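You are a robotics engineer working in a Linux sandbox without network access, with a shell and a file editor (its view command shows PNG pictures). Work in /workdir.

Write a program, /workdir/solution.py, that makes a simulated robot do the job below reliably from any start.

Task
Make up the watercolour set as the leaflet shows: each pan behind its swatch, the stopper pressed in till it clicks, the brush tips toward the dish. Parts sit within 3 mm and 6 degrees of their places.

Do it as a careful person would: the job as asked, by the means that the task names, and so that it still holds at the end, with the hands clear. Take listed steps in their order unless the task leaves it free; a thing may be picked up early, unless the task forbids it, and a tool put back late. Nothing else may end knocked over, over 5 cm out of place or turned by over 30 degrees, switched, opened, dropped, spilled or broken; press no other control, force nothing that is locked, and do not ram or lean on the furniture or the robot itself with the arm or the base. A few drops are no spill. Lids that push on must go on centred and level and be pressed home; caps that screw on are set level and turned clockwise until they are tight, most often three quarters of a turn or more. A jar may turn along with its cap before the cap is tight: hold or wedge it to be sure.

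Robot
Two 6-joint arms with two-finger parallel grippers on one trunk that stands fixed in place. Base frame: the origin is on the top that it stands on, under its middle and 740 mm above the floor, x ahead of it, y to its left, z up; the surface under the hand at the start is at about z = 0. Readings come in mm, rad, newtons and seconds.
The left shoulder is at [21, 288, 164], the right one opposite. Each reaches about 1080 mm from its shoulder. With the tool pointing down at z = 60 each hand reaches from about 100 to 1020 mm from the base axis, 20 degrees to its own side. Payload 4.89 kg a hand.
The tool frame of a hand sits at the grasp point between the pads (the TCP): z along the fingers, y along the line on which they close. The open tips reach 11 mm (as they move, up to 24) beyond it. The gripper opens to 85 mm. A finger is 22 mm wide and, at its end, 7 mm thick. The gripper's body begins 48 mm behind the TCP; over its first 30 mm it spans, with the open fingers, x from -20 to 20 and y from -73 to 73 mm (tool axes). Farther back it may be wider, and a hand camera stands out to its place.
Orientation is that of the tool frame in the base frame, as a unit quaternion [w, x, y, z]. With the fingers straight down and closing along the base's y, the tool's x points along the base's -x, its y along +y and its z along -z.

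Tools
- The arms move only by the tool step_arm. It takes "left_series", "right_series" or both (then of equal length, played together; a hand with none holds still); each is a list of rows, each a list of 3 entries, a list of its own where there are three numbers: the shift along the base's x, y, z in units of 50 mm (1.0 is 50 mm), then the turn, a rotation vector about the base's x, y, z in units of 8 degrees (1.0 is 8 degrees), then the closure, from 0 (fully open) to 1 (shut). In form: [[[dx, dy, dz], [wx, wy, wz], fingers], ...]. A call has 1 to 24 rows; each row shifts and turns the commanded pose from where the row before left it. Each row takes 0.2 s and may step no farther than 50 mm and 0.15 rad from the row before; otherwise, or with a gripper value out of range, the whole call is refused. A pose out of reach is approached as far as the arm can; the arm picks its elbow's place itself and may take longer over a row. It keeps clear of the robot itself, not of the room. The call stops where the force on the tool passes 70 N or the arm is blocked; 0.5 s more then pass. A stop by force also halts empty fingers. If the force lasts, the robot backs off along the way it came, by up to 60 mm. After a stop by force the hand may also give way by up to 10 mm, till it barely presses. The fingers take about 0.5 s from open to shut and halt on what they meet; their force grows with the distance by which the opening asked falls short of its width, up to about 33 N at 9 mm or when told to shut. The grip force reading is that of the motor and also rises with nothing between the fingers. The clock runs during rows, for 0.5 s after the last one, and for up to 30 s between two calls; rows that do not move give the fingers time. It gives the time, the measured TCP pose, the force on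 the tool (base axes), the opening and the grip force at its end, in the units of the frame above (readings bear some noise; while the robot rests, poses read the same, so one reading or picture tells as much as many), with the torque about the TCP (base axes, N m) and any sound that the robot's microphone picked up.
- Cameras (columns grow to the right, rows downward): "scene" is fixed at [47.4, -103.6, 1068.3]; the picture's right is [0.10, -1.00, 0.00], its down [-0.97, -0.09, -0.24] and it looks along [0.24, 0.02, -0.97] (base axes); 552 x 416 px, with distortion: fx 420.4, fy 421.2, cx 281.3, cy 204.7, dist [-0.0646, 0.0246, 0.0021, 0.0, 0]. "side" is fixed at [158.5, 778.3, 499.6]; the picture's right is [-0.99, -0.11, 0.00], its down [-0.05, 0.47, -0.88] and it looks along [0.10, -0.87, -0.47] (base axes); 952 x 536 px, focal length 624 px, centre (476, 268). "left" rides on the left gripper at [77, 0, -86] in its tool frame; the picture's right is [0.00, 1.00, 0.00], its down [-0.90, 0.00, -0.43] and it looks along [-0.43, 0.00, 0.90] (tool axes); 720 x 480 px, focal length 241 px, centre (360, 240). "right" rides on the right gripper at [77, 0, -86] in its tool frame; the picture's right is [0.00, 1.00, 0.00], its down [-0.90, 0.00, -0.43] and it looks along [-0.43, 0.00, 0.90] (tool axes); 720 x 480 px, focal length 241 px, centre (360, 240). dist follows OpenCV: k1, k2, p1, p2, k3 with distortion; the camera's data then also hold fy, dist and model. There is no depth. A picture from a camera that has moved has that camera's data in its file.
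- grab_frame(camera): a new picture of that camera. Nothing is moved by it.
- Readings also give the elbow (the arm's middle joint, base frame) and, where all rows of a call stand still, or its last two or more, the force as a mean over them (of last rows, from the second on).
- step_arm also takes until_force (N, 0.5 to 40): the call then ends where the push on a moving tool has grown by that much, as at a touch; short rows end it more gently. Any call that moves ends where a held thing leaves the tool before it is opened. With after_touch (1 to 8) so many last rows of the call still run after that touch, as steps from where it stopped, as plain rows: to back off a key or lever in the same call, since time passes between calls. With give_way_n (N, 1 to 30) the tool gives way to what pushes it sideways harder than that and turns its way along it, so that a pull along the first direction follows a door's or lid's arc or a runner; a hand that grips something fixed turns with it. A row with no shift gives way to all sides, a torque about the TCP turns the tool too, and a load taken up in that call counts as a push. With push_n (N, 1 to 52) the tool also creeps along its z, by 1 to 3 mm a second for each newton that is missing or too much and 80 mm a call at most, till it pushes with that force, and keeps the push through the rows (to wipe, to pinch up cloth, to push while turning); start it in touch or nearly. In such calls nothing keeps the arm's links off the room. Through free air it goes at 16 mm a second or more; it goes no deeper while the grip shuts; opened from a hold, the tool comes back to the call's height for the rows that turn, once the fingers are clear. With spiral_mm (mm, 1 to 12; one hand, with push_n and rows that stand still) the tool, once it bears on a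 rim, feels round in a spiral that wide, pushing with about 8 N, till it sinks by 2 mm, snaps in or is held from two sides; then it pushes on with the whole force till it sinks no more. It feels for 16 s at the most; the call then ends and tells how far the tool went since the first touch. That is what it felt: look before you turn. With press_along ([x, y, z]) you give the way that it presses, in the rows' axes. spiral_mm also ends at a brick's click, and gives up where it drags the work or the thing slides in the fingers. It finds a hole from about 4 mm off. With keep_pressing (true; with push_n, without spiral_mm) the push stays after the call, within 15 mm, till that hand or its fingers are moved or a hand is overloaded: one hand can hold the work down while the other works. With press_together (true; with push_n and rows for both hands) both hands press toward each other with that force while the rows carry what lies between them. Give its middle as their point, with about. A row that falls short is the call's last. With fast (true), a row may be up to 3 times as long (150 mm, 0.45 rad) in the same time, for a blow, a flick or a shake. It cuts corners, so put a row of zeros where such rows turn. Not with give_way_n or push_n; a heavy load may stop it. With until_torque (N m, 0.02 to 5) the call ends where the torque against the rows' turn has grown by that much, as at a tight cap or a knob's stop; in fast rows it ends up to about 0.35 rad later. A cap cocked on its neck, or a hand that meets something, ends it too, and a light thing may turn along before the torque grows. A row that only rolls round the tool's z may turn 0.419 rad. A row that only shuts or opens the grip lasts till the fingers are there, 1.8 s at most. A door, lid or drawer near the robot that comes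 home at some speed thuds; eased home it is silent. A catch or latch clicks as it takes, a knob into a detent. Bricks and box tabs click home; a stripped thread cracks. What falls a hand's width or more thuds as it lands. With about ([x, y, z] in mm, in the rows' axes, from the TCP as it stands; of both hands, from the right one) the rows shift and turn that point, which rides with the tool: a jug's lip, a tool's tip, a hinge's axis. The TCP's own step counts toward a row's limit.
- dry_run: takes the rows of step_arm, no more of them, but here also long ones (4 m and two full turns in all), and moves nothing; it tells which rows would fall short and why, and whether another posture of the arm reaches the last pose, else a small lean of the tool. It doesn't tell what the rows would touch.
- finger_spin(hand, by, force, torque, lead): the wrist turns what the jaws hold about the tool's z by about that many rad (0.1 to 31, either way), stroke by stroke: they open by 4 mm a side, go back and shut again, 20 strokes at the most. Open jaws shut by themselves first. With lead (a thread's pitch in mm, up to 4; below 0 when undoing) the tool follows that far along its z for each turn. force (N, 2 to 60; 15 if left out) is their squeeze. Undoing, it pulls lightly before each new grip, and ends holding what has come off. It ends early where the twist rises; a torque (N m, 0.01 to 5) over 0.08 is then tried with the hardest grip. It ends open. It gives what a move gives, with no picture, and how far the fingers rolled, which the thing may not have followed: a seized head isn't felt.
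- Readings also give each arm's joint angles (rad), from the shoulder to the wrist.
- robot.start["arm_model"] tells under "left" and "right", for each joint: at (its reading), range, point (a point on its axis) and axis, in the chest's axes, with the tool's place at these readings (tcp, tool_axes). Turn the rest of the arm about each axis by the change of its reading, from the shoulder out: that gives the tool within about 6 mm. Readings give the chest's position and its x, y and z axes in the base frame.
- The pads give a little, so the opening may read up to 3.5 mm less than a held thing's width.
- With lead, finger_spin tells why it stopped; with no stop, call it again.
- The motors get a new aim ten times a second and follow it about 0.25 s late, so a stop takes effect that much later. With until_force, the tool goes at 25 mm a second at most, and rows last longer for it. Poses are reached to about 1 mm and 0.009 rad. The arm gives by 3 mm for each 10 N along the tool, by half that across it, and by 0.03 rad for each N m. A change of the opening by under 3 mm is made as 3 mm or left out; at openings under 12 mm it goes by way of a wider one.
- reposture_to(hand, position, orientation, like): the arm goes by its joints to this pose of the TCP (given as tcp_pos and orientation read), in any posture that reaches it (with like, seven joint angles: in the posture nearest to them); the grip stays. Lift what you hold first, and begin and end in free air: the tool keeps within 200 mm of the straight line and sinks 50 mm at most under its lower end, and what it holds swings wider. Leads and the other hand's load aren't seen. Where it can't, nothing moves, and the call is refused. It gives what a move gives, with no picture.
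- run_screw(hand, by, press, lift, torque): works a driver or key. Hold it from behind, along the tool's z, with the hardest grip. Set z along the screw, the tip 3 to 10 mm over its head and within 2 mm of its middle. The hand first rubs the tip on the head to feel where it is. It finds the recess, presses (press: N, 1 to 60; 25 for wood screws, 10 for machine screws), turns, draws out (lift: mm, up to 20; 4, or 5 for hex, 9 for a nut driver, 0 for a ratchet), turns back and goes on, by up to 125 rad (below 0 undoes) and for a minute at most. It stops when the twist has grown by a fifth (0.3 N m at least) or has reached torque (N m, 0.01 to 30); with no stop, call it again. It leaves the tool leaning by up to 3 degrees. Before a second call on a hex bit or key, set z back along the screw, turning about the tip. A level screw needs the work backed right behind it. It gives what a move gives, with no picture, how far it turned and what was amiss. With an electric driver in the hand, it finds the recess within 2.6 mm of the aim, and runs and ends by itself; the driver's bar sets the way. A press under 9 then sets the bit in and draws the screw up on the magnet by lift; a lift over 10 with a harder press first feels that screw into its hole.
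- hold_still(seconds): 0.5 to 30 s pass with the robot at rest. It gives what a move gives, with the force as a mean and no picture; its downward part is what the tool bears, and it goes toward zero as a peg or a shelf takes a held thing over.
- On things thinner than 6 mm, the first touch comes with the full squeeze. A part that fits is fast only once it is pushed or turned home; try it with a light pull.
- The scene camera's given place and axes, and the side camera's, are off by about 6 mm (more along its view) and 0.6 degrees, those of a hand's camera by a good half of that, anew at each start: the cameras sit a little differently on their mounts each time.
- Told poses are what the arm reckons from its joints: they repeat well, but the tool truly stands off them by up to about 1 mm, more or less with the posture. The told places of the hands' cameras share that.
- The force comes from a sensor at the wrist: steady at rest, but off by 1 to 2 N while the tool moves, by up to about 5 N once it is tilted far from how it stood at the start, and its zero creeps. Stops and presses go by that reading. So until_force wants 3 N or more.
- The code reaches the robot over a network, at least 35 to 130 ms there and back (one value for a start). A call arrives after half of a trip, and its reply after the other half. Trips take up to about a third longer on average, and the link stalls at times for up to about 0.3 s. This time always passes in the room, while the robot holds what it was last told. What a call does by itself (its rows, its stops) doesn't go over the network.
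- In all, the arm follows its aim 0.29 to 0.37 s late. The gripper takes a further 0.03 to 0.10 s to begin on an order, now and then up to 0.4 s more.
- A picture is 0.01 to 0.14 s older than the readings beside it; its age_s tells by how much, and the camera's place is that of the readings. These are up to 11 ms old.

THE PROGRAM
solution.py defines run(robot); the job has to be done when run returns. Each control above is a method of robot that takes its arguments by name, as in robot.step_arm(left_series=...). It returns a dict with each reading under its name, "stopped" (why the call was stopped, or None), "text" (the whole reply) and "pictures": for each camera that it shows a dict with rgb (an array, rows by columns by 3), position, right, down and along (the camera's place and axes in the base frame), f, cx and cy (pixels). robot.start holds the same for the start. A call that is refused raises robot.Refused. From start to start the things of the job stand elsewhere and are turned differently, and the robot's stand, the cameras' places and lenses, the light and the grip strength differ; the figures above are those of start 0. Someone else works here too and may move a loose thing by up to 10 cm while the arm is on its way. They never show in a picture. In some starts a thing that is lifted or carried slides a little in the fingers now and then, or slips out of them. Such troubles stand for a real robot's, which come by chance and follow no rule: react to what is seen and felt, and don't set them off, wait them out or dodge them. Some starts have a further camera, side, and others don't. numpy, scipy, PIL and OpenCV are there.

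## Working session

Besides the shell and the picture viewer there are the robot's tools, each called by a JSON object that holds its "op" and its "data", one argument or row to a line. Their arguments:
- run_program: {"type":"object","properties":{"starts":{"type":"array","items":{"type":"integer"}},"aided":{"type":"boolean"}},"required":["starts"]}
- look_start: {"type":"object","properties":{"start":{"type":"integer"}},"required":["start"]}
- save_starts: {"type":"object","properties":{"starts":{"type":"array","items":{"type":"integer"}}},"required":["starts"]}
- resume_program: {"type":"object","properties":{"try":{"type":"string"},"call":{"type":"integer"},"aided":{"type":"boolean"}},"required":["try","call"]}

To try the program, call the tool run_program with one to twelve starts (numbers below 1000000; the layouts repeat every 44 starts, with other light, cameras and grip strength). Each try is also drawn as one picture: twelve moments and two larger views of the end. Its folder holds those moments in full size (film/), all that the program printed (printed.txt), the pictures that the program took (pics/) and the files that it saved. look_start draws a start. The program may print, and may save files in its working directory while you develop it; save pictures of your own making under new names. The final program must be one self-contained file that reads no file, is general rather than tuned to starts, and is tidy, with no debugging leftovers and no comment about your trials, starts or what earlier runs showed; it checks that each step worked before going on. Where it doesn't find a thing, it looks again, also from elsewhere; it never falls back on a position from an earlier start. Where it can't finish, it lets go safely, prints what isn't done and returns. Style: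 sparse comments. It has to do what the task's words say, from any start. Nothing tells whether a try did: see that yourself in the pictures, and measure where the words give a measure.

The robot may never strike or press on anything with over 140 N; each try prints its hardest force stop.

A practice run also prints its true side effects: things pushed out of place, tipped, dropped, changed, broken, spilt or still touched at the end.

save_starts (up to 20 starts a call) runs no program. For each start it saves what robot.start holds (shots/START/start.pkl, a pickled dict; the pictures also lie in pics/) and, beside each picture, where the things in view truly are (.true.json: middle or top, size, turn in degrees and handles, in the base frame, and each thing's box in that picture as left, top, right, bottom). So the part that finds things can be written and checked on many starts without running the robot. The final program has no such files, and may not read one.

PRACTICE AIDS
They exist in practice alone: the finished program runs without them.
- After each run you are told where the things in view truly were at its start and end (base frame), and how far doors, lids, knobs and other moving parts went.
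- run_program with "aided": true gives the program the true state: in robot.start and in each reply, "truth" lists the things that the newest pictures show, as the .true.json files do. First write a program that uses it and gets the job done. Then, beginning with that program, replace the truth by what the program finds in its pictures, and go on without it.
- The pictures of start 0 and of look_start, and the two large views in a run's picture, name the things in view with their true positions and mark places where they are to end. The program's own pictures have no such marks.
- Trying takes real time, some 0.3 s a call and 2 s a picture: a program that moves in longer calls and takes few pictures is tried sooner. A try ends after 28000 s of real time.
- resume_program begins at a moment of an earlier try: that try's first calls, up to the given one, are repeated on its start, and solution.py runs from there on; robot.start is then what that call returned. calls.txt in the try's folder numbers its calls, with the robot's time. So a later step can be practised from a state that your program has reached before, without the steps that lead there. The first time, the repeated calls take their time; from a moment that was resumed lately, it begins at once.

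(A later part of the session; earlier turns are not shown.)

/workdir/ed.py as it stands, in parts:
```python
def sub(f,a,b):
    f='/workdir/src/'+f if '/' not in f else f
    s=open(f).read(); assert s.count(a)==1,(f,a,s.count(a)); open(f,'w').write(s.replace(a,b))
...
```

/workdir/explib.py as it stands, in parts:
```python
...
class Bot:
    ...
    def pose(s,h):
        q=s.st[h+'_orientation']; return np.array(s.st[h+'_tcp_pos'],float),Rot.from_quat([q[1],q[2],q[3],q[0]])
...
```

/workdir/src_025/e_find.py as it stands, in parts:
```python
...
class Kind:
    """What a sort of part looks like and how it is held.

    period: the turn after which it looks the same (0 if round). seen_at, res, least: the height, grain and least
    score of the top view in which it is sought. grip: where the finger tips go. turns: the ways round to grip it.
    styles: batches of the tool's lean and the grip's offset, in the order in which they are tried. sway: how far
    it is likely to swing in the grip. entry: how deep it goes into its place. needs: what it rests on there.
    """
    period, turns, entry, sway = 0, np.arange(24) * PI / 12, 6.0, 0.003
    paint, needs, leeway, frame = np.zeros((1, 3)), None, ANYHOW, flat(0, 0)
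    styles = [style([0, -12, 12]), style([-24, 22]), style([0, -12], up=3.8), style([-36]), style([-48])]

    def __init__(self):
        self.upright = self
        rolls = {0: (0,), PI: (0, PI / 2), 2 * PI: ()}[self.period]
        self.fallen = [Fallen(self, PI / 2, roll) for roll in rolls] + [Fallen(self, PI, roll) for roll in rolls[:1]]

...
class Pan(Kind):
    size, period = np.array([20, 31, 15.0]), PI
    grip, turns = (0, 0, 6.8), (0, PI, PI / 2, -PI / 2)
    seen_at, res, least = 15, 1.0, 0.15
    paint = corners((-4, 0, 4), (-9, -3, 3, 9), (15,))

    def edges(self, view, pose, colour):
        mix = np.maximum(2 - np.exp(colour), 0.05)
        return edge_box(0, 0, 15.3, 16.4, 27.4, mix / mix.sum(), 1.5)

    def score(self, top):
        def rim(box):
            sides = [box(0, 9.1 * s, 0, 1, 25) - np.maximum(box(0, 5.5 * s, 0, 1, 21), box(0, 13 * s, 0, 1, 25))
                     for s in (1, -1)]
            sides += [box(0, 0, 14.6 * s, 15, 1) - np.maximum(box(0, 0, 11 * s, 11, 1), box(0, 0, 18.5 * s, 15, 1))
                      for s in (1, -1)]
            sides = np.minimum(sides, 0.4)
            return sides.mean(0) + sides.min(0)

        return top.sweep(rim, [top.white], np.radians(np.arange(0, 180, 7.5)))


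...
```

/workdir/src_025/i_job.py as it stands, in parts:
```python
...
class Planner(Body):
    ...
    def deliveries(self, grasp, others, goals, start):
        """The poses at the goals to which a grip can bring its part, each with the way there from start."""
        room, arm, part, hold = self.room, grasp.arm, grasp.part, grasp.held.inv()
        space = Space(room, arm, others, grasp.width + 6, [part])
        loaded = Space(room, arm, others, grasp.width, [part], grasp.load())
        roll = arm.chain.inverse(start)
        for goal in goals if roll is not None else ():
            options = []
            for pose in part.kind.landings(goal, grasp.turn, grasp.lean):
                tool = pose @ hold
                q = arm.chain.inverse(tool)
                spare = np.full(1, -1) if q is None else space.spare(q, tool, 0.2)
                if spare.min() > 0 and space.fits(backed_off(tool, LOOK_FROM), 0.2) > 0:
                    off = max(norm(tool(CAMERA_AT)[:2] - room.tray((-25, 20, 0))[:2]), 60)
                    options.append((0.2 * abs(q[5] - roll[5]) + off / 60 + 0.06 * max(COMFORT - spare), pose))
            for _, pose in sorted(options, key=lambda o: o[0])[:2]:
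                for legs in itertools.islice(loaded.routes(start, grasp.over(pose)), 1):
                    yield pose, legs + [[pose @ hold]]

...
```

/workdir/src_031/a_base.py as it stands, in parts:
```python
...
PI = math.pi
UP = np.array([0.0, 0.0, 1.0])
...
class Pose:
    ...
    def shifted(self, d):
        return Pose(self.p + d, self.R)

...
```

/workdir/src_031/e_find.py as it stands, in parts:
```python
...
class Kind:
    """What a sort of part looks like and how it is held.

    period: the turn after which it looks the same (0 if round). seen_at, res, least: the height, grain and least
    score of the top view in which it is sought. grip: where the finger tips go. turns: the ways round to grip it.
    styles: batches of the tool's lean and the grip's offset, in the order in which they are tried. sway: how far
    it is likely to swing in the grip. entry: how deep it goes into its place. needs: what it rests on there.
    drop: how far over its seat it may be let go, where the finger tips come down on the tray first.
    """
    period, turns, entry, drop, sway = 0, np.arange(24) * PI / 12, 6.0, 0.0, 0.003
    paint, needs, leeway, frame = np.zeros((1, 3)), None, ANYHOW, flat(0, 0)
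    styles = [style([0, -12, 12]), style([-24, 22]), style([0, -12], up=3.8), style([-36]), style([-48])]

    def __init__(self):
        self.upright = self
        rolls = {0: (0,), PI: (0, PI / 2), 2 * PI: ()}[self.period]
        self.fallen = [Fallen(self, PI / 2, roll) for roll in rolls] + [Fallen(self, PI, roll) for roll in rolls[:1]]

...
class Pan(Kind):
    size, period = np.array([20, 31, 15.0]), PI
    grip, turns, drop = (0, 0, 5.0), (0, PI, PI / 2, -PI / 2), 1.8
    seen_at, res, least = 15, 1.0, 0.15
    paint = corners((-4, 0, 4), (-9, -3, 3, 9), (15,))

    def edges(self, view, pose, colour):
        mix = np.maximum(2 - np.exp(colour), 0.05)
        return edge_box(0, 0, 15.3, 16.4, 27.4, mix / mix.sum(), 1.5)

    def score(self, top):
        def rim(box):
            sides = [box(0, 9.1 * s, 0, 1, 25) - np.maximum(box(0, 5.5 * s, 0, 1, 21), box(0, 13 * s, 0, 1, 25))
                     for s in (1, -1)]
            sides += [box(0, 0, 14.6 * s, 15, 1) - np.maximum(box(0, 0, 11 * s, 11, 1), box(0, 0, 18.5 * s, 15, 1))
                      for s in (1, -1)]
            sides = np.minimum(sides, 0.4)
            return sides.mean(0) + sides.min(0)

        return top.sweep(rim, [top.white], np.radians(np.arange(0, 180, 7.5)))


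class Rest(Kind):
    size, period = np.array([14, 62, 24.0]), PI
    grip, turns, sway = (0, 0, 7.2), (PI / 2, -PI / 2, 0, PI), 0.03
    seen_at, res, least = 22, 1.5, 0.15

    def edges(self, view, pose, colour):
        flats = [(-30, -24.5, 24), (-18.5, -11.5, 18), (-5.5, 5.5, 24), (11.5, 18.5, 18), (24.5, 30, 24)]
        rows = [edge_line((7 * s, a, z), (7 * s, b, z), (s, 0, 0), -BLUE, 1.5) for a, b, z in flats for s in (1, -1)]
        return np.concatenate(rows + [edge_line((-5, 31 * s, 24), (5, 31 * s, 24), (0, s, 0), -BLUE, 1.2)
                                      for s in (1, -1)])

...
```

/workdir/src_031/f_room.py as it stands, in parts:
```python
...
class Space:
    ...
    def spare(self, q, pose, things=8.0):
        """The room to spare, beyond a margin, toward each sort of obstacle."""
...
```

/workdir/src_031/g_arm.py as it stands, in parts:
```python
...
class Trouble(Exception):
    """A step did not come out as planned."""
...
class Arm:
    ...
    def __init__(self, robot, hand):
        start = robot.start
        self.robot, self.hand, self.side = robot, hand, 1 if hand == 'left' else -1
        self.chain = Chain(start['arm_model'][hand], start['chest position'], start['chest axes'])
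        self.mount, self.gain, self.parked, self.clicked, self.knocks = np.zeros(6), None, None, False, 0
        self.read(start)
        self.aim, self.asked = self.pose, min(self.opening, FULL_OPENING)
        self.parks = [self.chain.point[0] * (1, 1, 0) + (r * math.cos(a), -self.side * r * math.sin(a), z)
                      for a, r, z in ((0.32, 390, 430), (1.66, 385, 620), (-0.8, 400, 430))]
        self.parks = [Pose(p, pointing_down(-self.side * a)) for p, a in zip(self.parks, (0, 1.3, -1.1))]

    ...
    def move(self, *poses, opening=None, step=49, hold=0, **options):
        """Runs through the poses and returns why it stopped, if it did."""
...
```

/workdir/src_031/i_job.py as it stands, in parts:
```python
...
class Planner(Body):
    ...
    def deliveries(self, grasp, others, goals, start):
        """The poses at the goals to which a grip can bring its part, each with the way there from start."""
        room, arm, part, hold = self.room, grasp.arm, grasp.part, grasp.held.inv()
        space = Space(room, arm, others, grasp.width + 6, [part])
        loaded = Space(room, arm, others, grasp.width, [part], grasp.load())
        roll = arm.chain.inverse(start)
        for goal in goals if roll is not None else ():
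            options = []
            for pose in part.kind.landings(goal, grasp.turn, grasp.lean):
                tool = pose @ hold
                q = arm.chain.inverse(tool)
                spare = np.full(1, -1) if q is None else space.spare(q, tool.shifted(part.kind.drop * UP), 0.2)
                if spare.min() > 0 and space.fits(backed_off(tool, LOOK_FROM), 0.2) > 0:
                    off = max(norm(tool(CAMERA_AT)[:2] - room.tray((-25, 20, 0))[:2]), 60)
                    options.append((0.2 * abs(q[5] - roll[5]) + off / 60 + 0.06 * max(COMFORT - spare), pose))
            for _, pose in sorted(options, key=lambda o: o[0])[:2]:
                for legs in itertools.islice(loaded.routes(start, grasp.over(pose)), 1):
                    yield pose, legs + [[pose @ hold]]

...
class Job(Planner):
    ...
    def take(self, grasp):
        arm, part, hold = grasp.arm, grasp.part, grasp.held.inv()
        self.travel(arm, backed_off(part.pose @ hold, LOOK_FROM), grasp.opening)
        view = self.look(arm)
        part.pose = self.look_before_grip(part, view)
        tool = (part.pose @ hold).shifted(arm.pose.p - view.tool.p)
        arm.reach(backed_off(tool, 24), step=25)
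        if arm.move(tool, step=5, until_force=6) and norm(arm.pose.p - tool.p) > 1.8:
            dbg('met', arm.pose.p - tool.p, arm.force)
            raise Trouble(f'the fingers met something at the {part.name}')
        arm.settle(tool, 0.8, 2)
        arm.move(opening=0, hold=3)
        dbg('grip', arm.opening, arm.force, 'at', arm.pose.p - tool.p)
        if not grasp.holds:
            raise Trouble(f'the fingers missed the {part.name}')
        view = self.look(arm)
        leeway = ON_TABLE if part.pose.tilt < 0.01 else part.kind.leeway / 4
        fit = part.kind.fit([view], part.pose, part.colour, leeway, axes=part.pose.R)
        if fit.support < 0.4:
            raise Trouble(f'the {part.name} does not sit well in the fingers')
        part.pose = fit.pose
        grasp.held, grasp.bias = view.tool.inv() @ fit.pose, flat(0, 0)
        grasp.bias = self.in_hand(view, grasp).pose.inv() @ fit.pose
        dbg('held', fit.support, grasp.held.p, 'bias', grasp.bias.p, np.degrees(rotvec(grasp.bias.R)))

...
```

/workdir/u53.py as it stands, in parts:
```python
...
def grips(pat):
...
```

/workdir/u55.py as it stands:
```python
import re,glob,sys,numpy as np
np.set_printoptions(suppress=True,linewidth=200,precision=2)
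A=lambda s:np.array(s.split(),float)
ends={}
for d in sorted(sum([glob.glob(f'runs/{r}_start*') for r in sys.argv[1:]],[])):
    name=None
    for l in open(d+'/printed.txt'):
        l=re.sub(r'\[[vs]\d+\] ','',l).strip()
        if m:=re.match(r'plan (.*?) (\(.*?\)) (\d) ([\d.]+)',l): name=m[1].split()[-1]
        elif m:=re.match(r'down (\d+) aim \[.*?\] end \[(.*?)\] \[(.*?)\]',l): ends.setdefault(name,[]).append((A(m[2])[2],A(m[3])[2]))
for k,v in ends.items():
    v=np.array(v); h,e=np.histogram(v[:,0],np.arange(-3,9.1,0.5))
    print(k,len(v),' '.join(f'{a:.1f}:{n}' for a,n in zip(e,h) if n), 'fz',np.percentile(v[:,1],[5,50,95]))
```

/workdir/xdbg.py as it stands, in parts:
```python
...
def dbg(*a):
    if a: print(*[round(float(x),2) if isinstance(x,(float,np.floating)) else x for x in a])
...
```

```bash
cd /workdir; N=30 python st.py 031; python u55.py 031; tail -n 3 runs/031_start*/printed.txt | grep -c "made up"; grep -l "The set is made up" runs/031_start*/printed.txt | wc -l
```

```text
== 031_start8103 retries 4/20
    v45 green pan down 3
    v60 grey pan down 3
    v61 grey pan down 4
    v62 grey pan down 5
    v63 grey pan down 6
    v64 grey pan down 7
    v65 grey pan down 8
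    v66 grey pan down 9
    v68 (left,0,0p0) grey pan: the grey pan does not go into its place
    v83 dish pre 0.0 [0. 0.]
    v83 (right,30,-12p0) dish: the dish is not where it was
    v110 (right,180,0p0) The set is made up.
== 031_start8107 retries 3/19
    v65 seated pot 0.92 88 seated 0.92 [1.5 0.1 0. ] 2.17
    v72 stopper hand 0.85 slid [1.  0.8 0.3] [ 4. -7. -0.]
    v93 (right,180,0p0) The set is made up.
== 031_start9001 retries 3/19
    v115 (right,180,0p0) The set is made up.
== 031_start9002 retries 4/19
    v33 purple pan hand 1.0 slid [ 0.  -0.  -2.8] [ 0.  0. -0.]
    v64 pot held 0.56
    v77 left rest hand 1.0 slid [-0.1  0.  -3.2] [ 0. -0. -0.]
    v78 left rest hand 0.98 slid [-0.1  0.  -3.2] [ 0. -0. -0.]
    v79 left rest hand 0.98 slid [-0.1  0.  -3.2] [ 0. -0. -0.]
    v96 (right,180,0p0) The set is made up.
== 031_start9003 retries 2/19
    v18 orange pan hand 1.0 slid [-0.  -0.  -2.1] [-0. -0.  0.]
    v19 orange pan hand 1.0 slid [ 0.  -0.  -2.1] [-0. -0.  0.]
    v20 orange pan hand 1.0 slid [-0.  -0.  -2.1] [-0. -0.  0.]
    v55 teal pan pre 0.0 [0. 0.]
    v55 (left,180,0p0) teal pan: the teal pan is not where it was
    v79 grey pan down 3
    v80 grey pan down 4
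    v112 front brush hand 0.83 slid [ 0.1  0.1 -2.5] [-0.  1.  0.]
    v114 seated pot 0.33 4  seated 0.33 [-1.4  1.1  0. ] 0.0
    v115 (right,0,0p0) The set is made up.
== 031_start9004 retries 3/19
    v66 dish pre 0.0 [0. 0.]
    v66 (right,15,-12p0) dish: the dish is not where it was
    v95 (right,180,0p0) The set is made up.
== 031_start9005 retries 0/19
    v88 (right,180,0p0) The set is made up.
== 031_start9006 retries 7/20
    v12 yellow pan pre 0.02 [-1.9  0.2]
    v12 (left,180,0p0) yellow pan: the yellow pan is not where it was
    v20 yellow pan down 3
    v21 yellow pan down 4
    v22 yellow pan down 5
    v23 yellow pan down 6
    v24 yellow pan down 7
    v25 yellow pan down 8
    v26 yellow pan down 9
    v28 (left,180,0p0) yellow pan: the yellow pan does not go into its place
    v37 orange pan hand 1.0 slid [ 0.   0.  -1.6] [ 0.  0. -0.]
    v41 red pan hand 1.0 slid [ 0.  -0.  -1.5] [ 0. -0. -0.]
    v48 pink pan down 3
    v56 blue pan hand 1.0 slid [ 0.   0.  -1.5] [0. 0. 0.]
    v57 blue pan hand 1.0 slid [ 0.   0.  -1.5] [ 0. -0.  0.]
    v64 teal pan down 3
    v65 teal pan down 4
    v80 brown pan down 3
    v88 black pan hand 1.0 slid [ 0.   0.  -1.3] [ 0. -0. -0.]
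    v119 (right,180,0p0) The set is made up.
== 031_start9007 retries 2/19
    v34 blue pan hand 1.0 slid [-0.  -0.  -2.5] [-0. -0.  0.]
    v40 green pan pre 0.0 [0. 0.]
    v40 (left,0,0p0) green pan: the green pan is not where it was
    v93 (right,180,0p0) The set is made up.
== 031_start9008 retries 2/19
    v83 right rest down 3
    v84 right rest down 4
    v94 (left,0,0p0) The set is made up.
== 031_start9009 retries 2/19
    v18 orange pan hand 1.0 slid [ 0.  -0.  -5.1] [ 0. -0. -0.]
    v19 orange pan hand 1.0 slid [ 0.2 -0.  -4.9] [ 0. -2. -0.]
    v90 (right,180,0p0) The set is made up.
== 031_start9010 retries 4/20
    v12 (right,0,0p0) yellow pan: the fingers missed the yellow pan
    v29 pink pan hand 0.96 slid [-0.3 -0.1  0.3] [ 0.  4. -0.]
    v30 pink pan hand 0.96 slid [-0.3 -0.1  0.4] [ 0.  4. -0.]
    v32 pink pan hand 0.98 slid [-0.3 -0.1  0.4] [ 0.  4. -0.]
    v32 pink pan down 3
    v33 pink pan down 4
    v34 pink pan hand 0.96 slid [-0.3 -0.1  0.4] [ 0.  4. -0.]
    v34 pink pan down 5
    v35 pink pan hand 0.96 slid [-0.3 -0.1  0.4] [ 0.  4. -0.]
    v35 pink pan down 6
    v36 pink pan hand 0.96 slid [-0.3 -0.1  0.4] [ 0.  4. -0.]
    v36 pink pan down 7
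    v37 pink pan down 8
    v38 pink pan hand 0.96 slid [-0.3 -0.1  0.4] [ 0.  4. -0.]
    v38 pink pan down 9
    v39 pink pan hand 0.96 slid [-0.3 -0.1  0.4] [ 0.  4. -0.]
    v40 pink pan hand 0.98 slid [-0.3 -0.1  0.4] [ 0.  4. -0.]
    v40 (left,180,0p0) pink pan: the pink pan does not go into its place
    v108 (right,180,0p0) The set is made up.
pan 216 -1.0:2 -0.5:10 0.0:5 0.5:15 1.0:25 1.5:38 2.0:34 2.5:24 3.0:13 3.5:7 4.0:8 4.5:13 5.0:5 5.5:8 6.0:7 6.5:2 fz [-0.33  0.9   1.8 ]
pot 12 -1.0:2 -0.5:3 0.0:5 0.5:2 fz [0.46 1.65 6.1 ]
dish 12 -0.5:5 0.0:5 0.5:2 fz [0.52 1.15 6.67]
stopper 12 1.0:5 1.5:5 2.0:2 fz [0.36 1.7  4.58]
rest 36 -1.0:1 -0.5:12 0.0:10 0.5:1 4.0:2 4.5:5 5.0:3 5.5:1 7.0:1 fz [-1.12  1.25  5.78]
brush 24 -1.0:10 -0.5:14 fz [0.7  4.9  5.97]
0
12
```

```bash
cd /workdir && cat > u58.py <<'EOF'
import re,glob,sys,numpy as np
np.set_printoptions(suppress=True,linewidth=220,precision=1)
A=lambda s:np.array(s.split(),float)
for d in sorted(sum([glob.glob(f'runs/{r}_start*') for r in sys.argv[1:]],[])):
    name=None; P=[]
    for l in open(d+'/printed.txt'):
        l=re.sub(r'\[[vs]\d+\] ','',l).strip()
        if m:=re.match(r'plan (.*?) (\(.*?\)) (\d) ([\d.]+)',l): c=dict(name=m[1],key=eval(m[2]),ends=[],slid=0); P.append(c)
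        elif m:=re.match(r'hand ([\d.]+) slid \[(.*?)\]',l): c['slid']=A(m[2])[2]
        elif m:=re.match(r'grip ([\d.]+) \[(.*?)\] at \[(.*?)\]',l): c.update(op=float(m[1]),f=A(m[2]),at=A(m[3]))
        elif m:=re.match(r'down (\d+) aim \[.*?\] end \[(.*?)\] \[(.*?)\]',l): c['ends'].append(A(m[2])[2])
    for h in ('left','right'):
        g=[c for c in P if 'pan' in c['name'] and c['key'][0]==h and c['ends']]
        if g: print(d[-4:],h[0],' '.join('/'.join(f'{e:.1f}' for e in c['ends'][:4])+('~' if c['slid']<-1 else '')+('L' if c['key'][2] else '') for c in g),'| op',np.array([c['op'] for c in g]).min(),'rise',np.array([c['at'][2] for c in g]).max().round(1))
EOF
python u58.py 031; grep -A8 "plan yellow" runs/031_start9010/printed.txt | head -24 | cut -c1-200
```

```text
8103 l 2.2 2.5 2.4 2.7 2.3 2.2L 2.5 2.9/4.7/3.0/2.8 1.6 2.6 3.4/3.5/3.6/6.4 2.4 2.6 | op 30.8 rise 0.7
8107 l -0.4 -0.5L -0.4 4.4/-0.3L -0.2 -0.6 4.5/-0.2L -0.5 -0.1 0.1 | op 30.8 rise 0.6
8107 r 0.9 0.7 | op 30.8 rise 0.9
9001 l 4.2/0.9 0.9 1.7L 1.1 1.1L 1.1 1.2 4.6/1.2L 1.3 4.4/1.5 1.5 | op 30.8 rise 0.6
9001 r 1.5 | op 30.8 rise -0.0
9002 l 4.8/5.2/1.8 1.7 1.3 0.1~ 2.2 1.1 1.7 1.6L 1.1 1.5 1.9 | op 30.8 rise 0.3
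9002 r 5.1/0.7 | op 31.1 rise 0.2
9003 l 2.6 2.7 2.1 2.5 1.9 2.2 2.8/2.9/6.4/2.8 2.4 | op 30.8 rise 0.4
9003 r 1.0 4.7/4.2/0.0~ 0.9 0.9 | op 30.8 rise 0.1
9004 l 2.5 2.0 1.5 1.7 2.2 1.6L 4.6/2.1 2.1 4.4/1.7 1.7 1.0 2.2 | op 20.1 rise 0.8
9005 l 1.8L 1.9 1.0 1.2 1.6 2.3 2.1 1.7 1.5 2.1 | op 30.8 rise 0.6
9005 r 0.9 2.5L | op 30.8 rise 0.8
9006 l 3.1/6.7/3.0/5.3 2.0 0.7~L 0.7~ 4.7/3.0/6.2/2.5 1.6 2.9/4.9/3.1/5.9 2.2 4.8/3.1/5.9/2.6L 2.5 0.3~ | op 30.8 rise 0.4
9006 r 4.5/-0.0~L 1.2L | op 30.8 rise 0.3
9007 l 1.4 1.9L 2.2 0.6 1.7 4.5/-0.7L 1.7L 2.3 1.8 4.3/2.0 | op 30.8 rise 0.6
9007 r 1.0 -0.0~ | op 30.8 rise 0.7
9008 l 2.2 2.0 1.8 1.5L 1.2 2.0 1.8L 2.6 4.7/4.9/2.1 2.2 | op 30.7 rise 0.4
9008 r 0.7 1.4 | op 30.7 rise 0.4
9009 l 1.7 4.8/0.5~ 1.5 2.6 2.3 2.8 2.4 2.0 4.6/2.2 1.8L 1.7 | op 30.8 rise 0.1
9009 r 1.5 | op 31.2 rise 0.4
9010 l 1.6 1.8 1.2 3.6/4.0/3.5/3.4 1.8 1.7 1.8L 1.8 1.7 1.0 1.5 0.9 | op 30.8 rise 0.8
9010 r 0.9 | op 30.8 rise -0.1
[s0] plan yellow pan ('right', 0, 0) 0 44.0 40.9 True
[v12] pre yellow pan 1.0 50 [-0.37  0.15  0.  ]
grip 0.0 [-0.5 -0.4  0. ] at [0.06 0.06 0.08]
yellow pan: the fingers missed the yellow pan
[v13] [v14] stock yellow pan [270.22 186.09  -0.  ] 87.15 0.0 1.0 0.19
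stock red pan [464.24 275.62   0.  ] 108.93 0.0 1.0 0.02
stock pink pan [264.9  231.81  -0.  ] 103.73 0.0 1.0 0.05
stock green pan [429.72 204.06   0.  ] 70.93 0.0 1.0 -0.03
stock beige pan [247.51 280.09  -0.  ] 67.64 0.0 1.0 -0.0
--
[s1] plan yellow pan ('left', 180, 0) 0 44.0 22.7 True
[v15] pre yellow pan 1.0 50 [ 0.3  -0.18  0.  ]
grip 30.8 [0.3 0.1 0. ] at [ 0.09 -0.21  0.13]
[v16] held 1.0 [ 0.24  0.26 28.69] bias [ 0.    0.02 -0.16] [-0.   -0.08  0.1 ]
[v17]   tray 1.0 405 [-0.18  0.24  0.47] 0.02
  hand 1.0 slid [0.   0.02 0.18] [ 0.   -0.02 -0.14] rel [ 0.46  1.3  16.75] [-0.07  0.28 -0.32]
  down 0 aim [0. 0.] end [0.05 0.46 1.65] [-0.49 -0.41  1.4 ] [-0.01 -0.05  0.  ]
[v18]   tray 1.0 437 [0.24 0.1  0.37] 0.01
seated yellow pan 1.0 50 [ 0.18 -0.15 -0.  ] -0.18
```

```bash
cd /workdir && cat runs/028_start8107/printed.txt | grep -v "^\s*$" | cut -c1-200; python - <<'EOF'
import sys; sys.path.insert(0,'/workdir')
from u53 import *
G=grips(['016','019','020','025','031'])
for k in ('pan','rest','pot','dish','stopper','brush'):
    g=[c for c in G if c['name'].endswith(k) and c['op']>5]
    print(k,len(g),'at z',np.percentile([c['at'][2] for c in g],[0,50,99,100]),'fz',np.percentile([c['f'][2] for c in g],[0,50,99,100]))
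G=grips(['026'])
for c in G:
    if '8107' in c['run'] and 'pan' in c['name']: print(c['name'].ljust(12),str(c['key']).ljust(20),c['op'],c['f'],c['at'],'LOST'*c['lost'])
EOF
```

```text
plain    29.6/21/4/1.8  29.2/20/4/1.3  29.2/20/5/1.7  30.0/20/5/1.4  29.6/20/5/1.8  29.6/21/5/1.7  30.8/20/0/0.1
staged   30.0/21/5/1.3  29.6/21/4/1.6  29.2/21/8/2.5  29.6/21/4/1.0  30.0/21/5/1.3  29.6/21/6/1.9  30.8/21/0/-0.2
to28     30.8/5/1/0.3  30.8/4/1/0.3  30.8/4/3/0.6  30.4/4/3/0.8  30.8/5/2/0.4  30.8/4/2/0.3  30.8/4/2/0.3
to25     30.0/19/4/1.5  30.0/19/5/1.3  30.0/19/5/0.9  30.0/19/5/0.7  30.4/19/5/1.6  30.0/19/6/1.0  30.8/20/2/0.1
deep1.5  30.8/21/1/0.1  30.8/20/0/0.1  30.8/21/0/0.1  30.8/21/2/0.1  30.8/20/0/0.1  30.8/21/1/0.1  31.2/22/1/0.1
deep4    31.2/21/0/0.0  31.2/21/0/0.2  31.2/21/1/0.1  30.8/21/1/0.2  31.2/21/2/0.0  31.2/21/0/0.5  31.2/21/-0/-0.1
roll+    29.6/22/6/1.3  29.6/21/5/1.6  31.2/20/1/0.1  29.6/21/5/1.6  30.0/21/6/0.8  29.2/21/4/1.8  0.0/17/2/3.0
roll-    1.2/1/3/1.7  10.4/21/18/6.0  29.6/21/4/1.7  29.2/21/5/1.5  29.2/20/5/1.4  29.6/21/4/2.0  28.8/20/5/1.7
yaw      29.2/21/4/2.6  29.6/21/6/0.4  29.2/21/5/2.4  0.0/11/12/2.5  29.2/22/5/1.8  29.6/21/6/1.9  29.6/21/5/2.0
pan 737 at z [-0.94  0.03  0.87  1.88] fz [-1.1   0.5   3.06  3.9 ]
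rest 126 at z [-0.97 -0.01  0.67  1.16] fz [-1.    0.4   3.53  4.6 ]
pot 62 at z [-0.63  0.08  0.69  0.76] fz [-0.8   0.55  4.07  4.5 ]
dish 60 at z [-0.68  0.07  0.7   0.71] fz [-1.7   0.5   3.26  3.5 ]
stopper 60 at z [-0.91 -0.03  0.75  0.81] fz [-0.6   0.35  3.56  3.8 ]
brush 120 at z [-0.84 -0.1   0.49  0.72] fz [-1.1  0.3  1.5  2. ]
yellow pan   ('left', 180, 0)     29.6 [-0.1  1.1  5.2] [ 0.44 -0.49  1.53] LOST
yellow pan   ('left', -90, 0)     20.0 [-0.8  0.1  2. ] [0.23 0.07 0.51] 
orange pan   ('left', 180, -12)   30.8 [-2.  -1.   1.3] [ 0.14 -0.02  0.2 ] LOST
orange pan   ('left', 180, -12)   0.0 [ 0.3 -0.9  4.9] [ 0.85 -0.64  2.16] 
orange pan   ('left', 180, 12)    0.0 [-0.3 -0.1  0.6] [1.18 0.44 3.02] LOST
orange pan   ('left', 180, 12)    0.0 [0.6 0.3 0.8] [ 0.61 -0.18  2.57] LOST
orange pan   ('left', 0, -12)     10.4 [ 2.9  0.6 11.5] [2.19 0.06 4.9 ] 
orange pan   ('left', 180, -12)   0.0 [-1.3 -0.5  6.9] [ 0.58 -0.28  2.04] 
orange pan   ('left', 180, 12)    30.8 [-0.4 -0.2  0.2] [-0.4   0.03 -0.19] 
orange pan   ('right', 0, 0)      30.8 [0.7 0.7 0.4] [ 0.16 -0.37  0.13] 
red pan      ('left', 0, 0)       29.2 [-0.9 -0.5  4.8] [ 0.05 -0.01  2.35] LOST
red pan      ('left', -90, 0)     20.0 [-0.6 -0.4  1.1] [ 0.29 -0.47  0.39] 
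red pan      ('left', 180, 0)     30.8 [ 0.4 -0.2  1.2] [-0.06  0.18 -0.28] 
pink pan     ('left', 180, -12)   30.8 [-0.9 -0.3  1.4] [ 0.14 -0.39 -0.18] 
purple pan   ('left', 180, 0)     29.6 [-1.7 -0.7  5.8] [0.39 0.14 1.68] LOST
purple pan   ('left', 180, 0)     29.6 [-0.5 -0.2  6. ] [0.73 0.23 1.84] LOST
purple pan   ('left', 0, 0)       29.6 [0.1 0.3 4.7] [0.21 0.28 1.64] LOST
purple pan   ('left', 180, 0)     29.2 [ 0.  -2.1  4.8] [ 0.38 -0.59  2.15] LOST
purple pan   ('left', 180, 0)     30.8 [-0.4 -0.6  0.5] [ 0.44 -0.42  0.26] 
blue pan     ('right', 0, 0)      31.2 [0.7 0.1 0.7] [-0.17 -0.06  0.22] 
blue pan     ('right', 180, 34)   30.8 [-0.6  0.5 -1.1] [-0.45 -0.2   0.65] 
blue pan     ('right', 180, 34)   31.2 [ 0.6 -0.5  0. ] [ 0.48  0.23 -0.21] 
blue pan     ('right', 0, 0)      31.2 [0.8 0.5 0.6] [0.02 0.08 0.49] 
teal pan     ('right', 0, 0)      30.8 [0.7 0.6 0.2] [0.12 0.09 0.88] 
teal pan     ('left', 180, 0)     30.8 [ 0.1 -0.8  1.4] [-0.32 -0.06 -0.6 ] 
green pan    ('left', 0, 0)       29.2 [-0.5 -0.2  4.1] [ 0.38 -0.1   1.94] LOST
green pan    ('left', 0, 0)       28.4 [-1.6 -1.   7.6] [0.43 0.15 2.49] LOST
green pan    ('left', 0, 0)       31.2 [-0.8 -0.2 -0.3] [ 0.15 -0.66  0.1 ] 
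beige pan    ('left', 180, -12)   30.8 [-1.5 -1.6  0.7] [0.2  0.3  0.12] 
brown pan    ('left', 0, 0)       29.2 [-1.2 -1.2  4.4] [ 0.45 -0.05  1.78] LOST
brown pan    ('left', 0, 0)       29.6 [-1.9 -0.8  5.1] [ 0.54 -0.03  1.63] LOST
brown pan    ('left', 180, 0)     31.2 [-0.2 -0.9  0.4] [ 0.06 -0.17 -0.03] 
grey pan     ('left', -90, 0)     20.0 [-0.7 -0.7  0.4] [0.53 0.27 0.58] LOST
grey pan     ('left', 180, 0)     30.8 [ 0.3 -0.9  0.7] [-0.08 -0.33 -0.18] 
black pan    ('left', 180, 0)     29.6 [-1.5 -0.5  5.6] [0.29 0.32 1.83] LOST
black pan    ('left', 180, 0)     29.6 [-0.5 -1.3  5. ] [ 0.82 -0.15  1.9 ] LOST
black pan    ('left', 180, 0)     29.6 [-1.3 -1.1  5.5] [ 0.27 -0.07  1.57] LOST
black pan    ('left', 180, 0)     31.2 [-0.6 -0.3  1.2] [-0.21  0.28  0.25] 
black pan    ('left', -90, 0)     20.4 [-1.  -0.5  2.5] [ 0.    0.44 -0.36] 
black pan    ('left', 180, 0)     29.2 [-2.4 -0.3  5.9] [0.26 0.12 1.82] LOST
black pan    ('left', 180, 0)     30.8 [-1.3 -1.5  0.1] [-0.16  0.18  0.09] 
```

```bash
cd /workdir && cat > /tmp/e2.py <<'EOF'
import sys; sys.path.insert(0,'/workdir')
from ed import *
sub('i_job.py',"space.spare(q, tool.shifted(part.kind.drop * UP), 0.2)","space.spare(q, tool, 0.2)")
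sub('e_find.py','''    drop: how far over its seat it may be let go, where the finger tips come down on the tray first.
''','')
sub('e_find.py',"period, turns, entry, drop, sway = 0, np.arange(24) * PI / 12, 6.0, 0.0, 0.003","period, turns, entry, sway = 0, np.arange(24) * PI / 12, 6.0, 0.003")
sub('e_find.py',"grip, turns, drop = (0, 0, 5.0), (0, PI, PI / 2, -PI / 2), 1.8","grip, turns = (0, 0, 6.8), (0, PI, PI / 2, -PI / 2)")
sub('e_find.py',"(0, 0, 7.2)","(0, 0, 7.8)")
sub('i_job.py',"tool = (part.pose @ hold).shifted(arm.pose.p - view.tool.p)","tool = (part.pose @ hold).shifted(arm.pose.p - view.tool.p - arm.deeper * UP)")
sub('i_job.py','''        arm.move(opening=0, hold=3)
        dbg('grip', arm.opening, arm.force, 'at', arm.pose.p - tool.p)
''','''        height = arm.pose.p[2]
        arm.move(opening=0, hold=3)
        dbg('grip', arm.opening, arm.force, 'at', arm.pose.p - tool.p, 'rose', arm.pose.p[2] - height)
        # Fingers that stand too high climb onto the part as they shut, and lift the hand.
        if arm.pose.p[2] > height + 0.9 and not arm.deeper:
            arm.deeper = 1.6
            raise Trouble(f'the fingers rode up on the {part.name}')
''')
sub('g_arm.py','''        self.mount, self.gain, self.parked, self.clicked, self.knocks = np.zeros(6), None, None, False, 0
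''','''        self.mount, self.gain, self.deeper = np.zeros(6), None, 0.0
        self.parked, self.clicked, self.knocks = None, False, 0
''')
EOF
python /tmp/e2.py && diff -r src_025 src; python - <<'EOF'
import sys; sys.path.insert(0,'/workdir')
from u53 import *
G=grips(['016','019','020','025','031'])
for c in G:
    if c['at'][2]>0.9: print(c['run'],c['name'].ljust(12),str(c['key']).ljust(20),c['op'],c['f'],c['at'],'LOST'*c['lost'])
EOF
python build.py xdbg.py
```

```text
diff -r src_025/e_find.py src/e_find.py
208c208
<     grip, turns, sway = (0, 0, 8.5), (PI / 2, -PI / 2, 0, PI), 0.03
---
>     grip, turns, sway = (0, 0, 7.8), (PI / 2, -PI / 2, 0, PI), 0.03
diff -r src_025/f_room.py src/f_room.py
1c1
< CRUISE = 46.0
---
> CRUISE = 52.0
138c138
<     """The free room of one arm, with the other arm standing still."""
---
>     """The free room of one arm, at one or several openings of its fingers, with the other arm standing still."""
140c140
<     def __init__(self, room, arm, others, opening, but=(), load=None):
---
>     def __init__(self, room, arm, others, openings, but=(), load=np.zeros((0, 4))):
142c142
<         self.hand = hand_spheres(opening) if load is None else np.r_[hand_spheres(opening), load]
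---
>         self.hand = np.concatenate([*map(hand_spheres, np.unique(openings)), load])
209c209
<         for wanted in (COMFORT, 0):
---
>         for wanted, over_things in ((COMFORT, 8), (0, 0)):
211c211
<             across = np.r_[least[:-2], np.maximum(least[-2:], 0)]
---
>             across = np.r_[least[:-2], max(least[-2], 0), over_things]
diff -r src_025/g_arm.py src/g_arm.py
23c23,24
<         self.mount, self.gain, self.parked, self.clicked, self.knocks = np.zeros(6), None, None, False, 0
---
>         self.mount, self.gain, self.deeper = np.zeros(6), None, 0.0
>         self.parked, self.clicked, self.knocks = None, False, 0
39a41,44
> 
>     def openings_to(self, opening):
>         """The openings that the fingers pass through on their way to one; the tips reach farther as they shut."""
>         return np.linspace(self.opening, self.opening if opening is None else opening, 3)
diff -r src_025/h_eyes.py src/h_eyes.py
30,32c30,31
<     def travel(self, arm, goal, opening=None, but=(), load=None, step=49):
<         widest = arm.opening if opening is None else max(opening, arm.opening)
<         space = Space(self.room, arm, self.other(arm).body(), widest, but, load)
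---
>     def travel(self, arm, goal, opening=None, step=49, **carried):
>         space = Space(self.room, arm, self.other(arm).body(), arm.openings_to(opening), **carried)
diff -r src_025/i_job.py src/i_job.py
123c123
<                     space = Space(self.room, arm, others, grasp.opening)
---
>                     space = Space(self.room, arm, others, arm.openings_to(grasp.opening))
151c151
<         tool = (part.pose @ hold).shifted(arm.pose.p - view.tool.p)
---
>         tool = (part.pose @ hold).shifted(arm.pose.p - view.tool.p - arm.deeper * UP)
156a157
>         height = arm.pose.p[2]
158c159,163
<         dbg('grip', arm.opening, arm.force, 'at', arm.pose.p - tool.p)
---
>         dbg('grip', arm.opening, arm.force, 'at', arm.pose.p - tool.p, 'rose', arm.pose.p[2] - height)
>         # Fingers that stand too high climb onto the part as they shut, and lift the hand.
>         if arm.pose.p[2] > height + 0.9 and not arm.deeper:
>             arm.deeper = 1.6
>             raise Trouble(f'the fingers rode up on the {part.name}')
199c204
<         self.travel(grasp.arm, grasp.over(grasp.goal), None, [grasp.part], grasp.load(), 36)
---
>         self.travel(grasp.arm, grasp.over(grasp.goal), step=36, but=[grasp.part], load=grasp.load())
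016_start21 blue pan     ('left', 0, 0)       30.8 [-0.4  0.   3.9] [ 0.19 -0.13  1.11] 
016_start22 pink pan     ('left', 180, 0)     30.8 [0.  0.1 2.8] [0.01 0.03 1.03] 
020_start103 right rest   ('left', 180, -24)   62.0 [0.1 1.2 2.5] [ 0.28 -0.4   1.16] 
020_start61 brown pan    ('left', 180, 0)     30.9 [ 0.5 -0.1  1.4] [-0.06 -0.13  0.99] 
025_start8002 beige pan    ('left', 180, -12)   31.1 [-0.6 -0.7  0.6] [ 0.11 -0.03  0.99] 
025_start8005 orange pan   ('left', 180, -12)   30.8 [ 0.6 -0.2  0.8] [-0.12 -0.23  1.88] 
```

{"op": "run_program", "data": {
  "starts": [8107,9006,9011,9012,9013,9014,9015,9016,9017,9018,9019,9020]
}}

```text
start 8107: the program ran to its end; ended at 663 s after 562 calls; force stops 0; side effects: none; picture: runs/032_start8107/film.png
truly, at the start (base frame, mm): yellow paint pan middle [186.0, 168.0, 8.0], turned -89.0 degrees; orange paint pan middle [128.0, 182.0, 8.0], turned -94.0 degrees; red paint pan middle [404.0, 290.0, 8.0], turned -99.0 degrees; pink paint pan middle [289.0, 330.0, 8.0], turned 172.0 degrees; purple paint pan middle [339.0, 161.0, 8.0], turned -71.0 degrees; blue paint pan middle [239.0, 328.0, 8.0], turned -88.0 degrees; teal paint pan middle [229.0, 246.0, 8.0], turned -88.0 degrees; green paint pan middle [378.0, 212.0, 8.0], turned 31.0 degrees; beige paint pan middle [136.0, 237.0, 8.0], turned -84.0 degrees; brown paint pan middle [356.0, 340.0, 8.0], turned -95.0 degrees; grey paint pan middle [161.0, 91.0, 8.0], turned -107.0 degrees; black paint pan middle [246.0, 177.0, 8.0], turned -67.0 degrees; mixing dish middle [151.0, -285.0, 9.0], turned -101.0 degrees; water pot middle [87.0, 31.0, 21.0], turned 87.0 degrees; brush rest middle [178.0, -398.0, 12.0], turned -8.0 degrees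; small cane brush middle [393.0, -252.0, 24.0], turned -90.0 degrees
truly, at the end (base frame, mm): yellow paint pan middle [369.0, 108.0, 20.0], turned -90.0 degrees; orange paint pan middle [369.0, 81.0, 20.0], turned 90.0 degrees; red paint pan middle [368.0, 53.0, 20.0], turned -90.0 degrees; pink paint pan middle [369.0, 27.0, 20.0], turned 90.0 degrees; purple paint pan middle [369.0, 0.0, 20.0], turned -90.0 degrees; blue paint pan middle [369.0, -28.0, 20.0], turned 89.0 degrees; teal paint pan middle [317.0, 108.0, 20.0], turned -90.0 degrees; green paint pan middle [317.0, 81.0, 20.0], turned 90.0 degrees; beige paint pan middle [316.0, 53.0, 20.0], turned -90.0 degrees; brown paint pan middle [317.0, 26.0, 20.0], turned -90.0 degrees; grey paint pan middle [317.0, 0.0, 20.0], turned -90.0 degrees; black paint pan middle [317.0, -27.0, 20.0], turned -90.0 degrees; mixing dish middle [265.0, -89.0, 21.0], turned -133.0 degrees; water pot middle [353.0, -88.0, 33.0], turned -3.0 degrees; brush rest middle [252.0, 26.0, 24.0], turned 90.0 degrees; small cane brush middle [268.0, 34.0, 36.0], turned -89.0 degrees
                                                                                                                                                                                                                                                                                                                                                                                                                                                                                                                                                                                                                                                                                                                                                                                                                                                                                                                                                                                                                                                                                                                                                                                                                                                                                                         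                                                                                                                                                                                                                                                                                                                                                                                                                                                                                                                                                                                                                                                                                                                                                                                                                                                                                                                                                                                                                                                                                                                                                                                                                                                                                      
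end

start 9006: the program ran to its end; ended at 713 s after 577 calls; force stops 0; side effects: none; picture: runs/032_start9006/film.png
truly, at the start (base frame, mm): yellow paint pan middle [342.0, 231.0, 8.0], turned -95.0 degrees; orange paint pan middle [178.0, 223.0, 8.0], turned -83.0 degrees; red paint pan middle [465.0, 337.0, 8.0], turned -127.0 degrees; pink paint pan middle [482.0, 399.0, 8.0], turned -56.0 degrees; purple paint pan middle [497.0, 173.0, 8.0], turned -74.0 degrees; blue paint pan middle [221.0, 399.0, 8.0], turned -131.0 degrees; teal paint pan middle [337.0, 328.0, 8.0], turned 82.0 degrees; green paint pan middle [416.0, 249.0, 8.0], turned -101.0 degrees; beige paint pan middle [197.0, 342.0, 8.0], turned 134.0 degrees; brown paint pan middle [317.0, 401.0, 8.0], turned -102.0 degrees; grey paint pan middle [159.0, 145.0, 8.0], turned -100.0 degrees; black paint pan middle [230.0, 170.0, 8.0], turned -121.0 degrees; mixing dish middle [384.0, -197.0, 9.0], turned -88.0 degrees; water pot middle [191.0, 93.0, 21.0], turned 80.0 degrees; brush rest middle [491.0, 109.0, 12.0], turned 120.0 degrees; small cane brush middle [443.0, -202.0, 24.0], turned -90.0 degrees
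truly, at the end (base frame, mm): yellow paint pan middle [418.0, 159.0, 20.0], turned 90.0 degrees; orange paint pan middle [418.0, 131.0, 20.0], turned 90.0 degrees; red paint pan middle [418.0, 105.0, 20.0], turned -90.0 degrees; pink paint pan middle [418.0, 78.0, 20.0], turned -90.0 degrees; purple paint pan middle [419.0, 50.0, 20.0], turned -91.0 degrees; blue paint pan middle [419.0, 24.0, 20.0], turned -90.0 degrees; teal paint pan middle [366.0, 158.0, 20.0], turned 90.0 degrees; green paint pan middle [366.0, 131.0, 20.0], turned -90.0 degrees; beige paint pan middle [366.0, 104.0, 20.0], turned 90.0 degrees; brown paint pan middle [366.0, 77.0, 20.0], turned -90.0 degrees; grey paint pan middle [367.0, 50.0, 20.0], turned -90.0 degrees; black paint pan middle [367.0, 23.0, 20.0], turned -90.0 degrees; mixing dish middle [315.0, -38.0, 21.0], turned 153.0 degrees; water pot middle [403.0, -37.0, 33.0], turned 83.0 degrees; brush rest middle [302.0, 76.0, 24.0], turned -90.0 degrees; small cane brush middle [317.0, 84.0, 36.0], turned -90.0 degrees
                                                                                                                                                                                                                                                                                                                                                                                                                                                                                                                                                                                                                                                                                                                                                                                                                                                                                                                                                                                                                                                                                                                                                                                                                                                                                                                                                                           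                                                                                                                                                                                                                                                                                                                                                                                                                                                                                                                                                                                                                                                                                                                                                                                                                                                                                                                                                                                                                                                                                                                                                                                                                    
end

start 9011: the program ran to its end; ended at 751 s after 577 calls; force stops 0; side effects: none; picture: runs/032_start9011/film.png
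truly, at the start (base frame, mm): yellow paint pan middle [290.0, 218.0, 8.0], turned -87.0 degrees; orange paint pan middle [133.0, 182.0, 8.0], turned -67.0 degrees; red paint pan middle [382.0, 346.0, 8.0], turned -94.0 degrees; pink paint pan middle [184.0, 416.0, 8.0], turned -87.0 degrees; purple paint pan middle [380.0, 218.0, 8.0], turned -89.0 degrees; blue paint pan middle [275.0, 431.0, 8.0], turned -116.0 degrees; teal paint pan middle [248.0, 292.0, 8.0], turned -77.0 degrees; green paint pan middle [358.0, 278.0, 8.0], turned -77.0 degrees; beige paint pan middle [308.0, 352.0, 8.0], turned -116.0 degrees; brown paint pan middle [354.0, 436.0, 8.0], turned -73.0 degrees; grey paint pan middle [193.0, 230.0, 8.0], turned -71.0 degrees; black paint pan middle [301.0, 278.0, 8.0], turned -115.0 degrees; mixing dish middle [292.0, -173.0, 9.0], turned -174.0 degrees; water pot middle [208.0, -163.0, 21.0], turned 50.0 degrees; brush rest middle [120.0, 19.0, 12.0], turned 70.0 degrees; small cane brush middle [393.0, -202.0, 24.0], turned -90.0 degrees
truly, at the end (base frame, mm): yellow paint pan middle [369.0, 158.0, 20.0], turned 90.0 degrees; orange paint pan middle [369.0, 131.0, 20.0], turned 90.0 degrees; red paint pan middle [369.0, 104.0, 20.0], turned -90.0 degrees; pink paint pan middle [369.0, 77.0, 20.0], turned -90.0 degrees; purple paint pan middle [369.0, 50.0, 20.0], turned -91.0 degrees; blue paint pan middle [369.0, 23.0, 20.0], turned -90.0 degrees; teal paint pan middle [317.0, 158.0, 20.0], turned 90.0 degrees; green paint pan middle [317.0, 131.0, 20.0], turned 90.0 degrees; beige paint pan middle [317.0, 104.0, 20.0], turned -90.0 degrees; brown paint pan middle [317.0, 77.0, 20.0], turned -90.0 degrees; grey paint pan middle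 [317.0, 50.0, 20.0], turned -90.0 degrees; black paint pan middle [317.0, 23.0, 20.0], turned 89.0 degrees; mixing dish middle [264.0, -38.0, 21.0], turned 128.0 degrees; water pot middle [353.0, -38.0, 33.0], turned 49.0 degrees; brush rest middle [252.0, 138.0, 24.0], turned 90.0 degrees; small cane brush middle [236.0, 86.0, 36.0], turned -90.0 degrees
                                                                                                                                                                                                                                                                                                                                                                                                                                                                                                                                                                                                                                                                                                                                                                                                                                                                                                                                                                                                                                                                                                                                                                                                                                                                                                                                                                                                                                                                                                                                                                                                                                                                                                                                                                                                                                                                                                                                                                                                                                                                                                                         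                                                                                                                                                                                                                                                                                                                                                                                                                                                                      
end

start 9012: the program ran to its end; ended at 679 s after 527 calls; force stops 0; side effects: none; picture: runs/032_start9012/film.png
truly, at the start (base frame, mm): yellow paint pan middle [308.0, 222.0, 8.0], turned -97.0 degrees; orange paint pan middle [232.0, 274.0, 8.0], turned -82.0 degrees; red paint pan middle [456.0, 347.0, 8.0], turned -70.0 degrees; pink paint pan middle [176.0, 309.0, 8.0], turned -73.0 degrees; purple paint pan middle [358.0, 208.0, 8.0], turned -86.0 degrees; blue paint pan middle [257.0, 421.0, 8.0], turned -2.0 degrees; teal paint pan middle [382.0, 324.0, 8.0], turned -101.0 degrees; green paint pan middle [375.0, 283.0, 8.0], turned -97.0 degrees; beige paint pan middle [271.0, 334.0, 8.0], turned -80.0 degrees; brown paint pan middle [324.0, 373.0, 8.0], turned 166.0 degrees; grey paint pan middle [128.0, 209.0, 8.0], turned -114.0 degrees; black paint pan middle [233.0, 225.0, 8.0], turned -72.0 degrees; mixing dish middle [224.0, -253.0, 9.0], turned -95.0 degrees; water pot middle [208.0, -334.0, 21.0], turned -60.0 degrees; brush rest middle [388.0, -368.0, 12.0], turned 93.0 degrees; small cane brush middle [393.0, -202.0, 24.0], turned -90.0 degrees
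truly, at the end (base frame, mm): yellow paint pan middle [369.0, 158.0, 20.0], turned -90.0 degrees; orange paint pan middle [369.0, 130.0, 20.0], turned 90.0 degrees; red paint pan middle [369.0, 104.0, 20.0], turned 90.0 degrees; pink paint pan middle [369.0, 77.0, 20.0], turned -90.0 degrees; purple paint pan middle [369.0, 50.0, 20.0], turned -89.0 degrees; blue paint pan middle [369.0, 23.0, 20.0], turned 90.0 degrees; teal paint pan middle [317.0, 158.0, 20.0], turned -90.0 degrees; green paint pan middle [317.0, 131.0, 20.0], turned -90.0 degrees; beige paint pan middle [317.0, 104.0, 20.0], turned -90.0 degrees; brown paint pan middle [317.0, 77.0, 20.0], turned 90.0 degrees; grey paint pan middle [317.0, 50.0, 20.0], turned -90.0 degrees; black paint pan middle [317.0, 23.0, 20.0], turned -90.0 degrees; mixing dish middle [265.0, -38.0, 21.0], turned -68.0 degrees; water pot middle [354.0, -38.0, 33.0], turned 5.0 degrees; brush rest middle [252.0, 76.0, 24.0], turned -90.0 degrees; small cane brush middle [267.0, 85.0, 36.0], turned -90.0 degrees
                                                                                                                                                                                                                                                                                                                                                                                                                                                                                                                                                                                                                                                                                                                                                                                                                                                                                                                                                                                                                                                                                                                                                                                                                                                                                                                                                                            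                                                                                                                                                                                                                                                                                                                                                                                                                                                                                                                                                                                                                                                                                                                                                                                                                                                                                                                                                                                                                                                                                                                                                                                                                   
end

start 9013: the program ran to its end; ended at 656 s after 529 calls; force stops 0; side effects: none; picture: runs/032_start9013/film.png
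truly, at the start (base frame, mm): yellow paint pan middle [336.0, 166.0, 8.0], turned -101.0 degrees; orange paint pan middle [186.0, 102.0, 8.0], turned -103.0 degrees; red paint pan middle [412.0, 294.0, 8.0], turned 95.0 degrees; pink paint pan middle [479.0, 260.0, 8.0], turned -112.0 degrees; purple paint pan middle [434.0, 179.0, 8.0], turned -102.0 degrees; blue paint pan middle [232.0, 378.0, 8.0], turned -160.0 degrees; teal paint pan middle [361.0, 314.0, 8.0], turned -111.0 degrees; green paint pan middle [422.0, 248.0, 8.0], turned -98.0 degrees; beige paint pan middle [213.0, 185.0, 8.0], turned -72.0 degrees; brown paint pan middle [469.0, 372.0, 8.0], turned -96.0 degrees; grey paint pan middle [271.0, 231.0, 8.0], turned 12.0 degrees; black paint pan middle [352.0, 267.0, 8.0], turned -64.0 degrees; mixing dish middle [269.0, -268.0, 9.0], turned 67.0 degrees; water pot middle [442.0, -377.0, 21.0], turned 29.0 degrees; brush rest middle [568.0, -239.0, 12.0], turned 83.0 degrees; small cane brush middle [443.0, -252.0, 24.0], turned -90.0 degrees
truly, at the end (base frame, mm): yellow paint pan middle [419.0, 108.0, 20.0], turned -90.0 degrees; orange paint pan middle [419.0, 81.0, 20.0], turned -90.0 degrees; red paint pan middle [419.0, 54.0, 20.0], turned -90.0 degrees; pink paint pan middle [419.0, 27.0, 20.0], turned -90.0 degrees; purple paint pan middle [419.0, 0.0, 20.0], turned -90.0 degrees; blue paint pan middle [419.0, -27.0, 20.0], turned -90.0 degrees; teal paint pan middle [367.0, 108.0, 20.0], turned -90.0 degrees; green paint pan middle [367.0, 81.0, 20.0], turned -90.0 degrees; beige paint pan middle [367.0, 54.0, 20.0], turned 90.0 degrees; brown paint pan middle [367.0, 27.0, 20.0], turned -90.0 degrees; grey paint pan middle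 [367.0, 0.0, 20.0], turned -90.0 degrees; black paint pan middle [367.0, -27.0, 20.0], turned -90.0 degrees; mixing dish middle [315.0, -88.0, 21.0], turned -54.0 degrees; water pot middle [404.0, -88.0, 33.0], turned 30.0 degrees; brush rest middle [302.0, 26.0, 24.0], turned -90.0 degrees; small cane brush middle [287.0, 35.0, 36.0], turned -90.0 degrees
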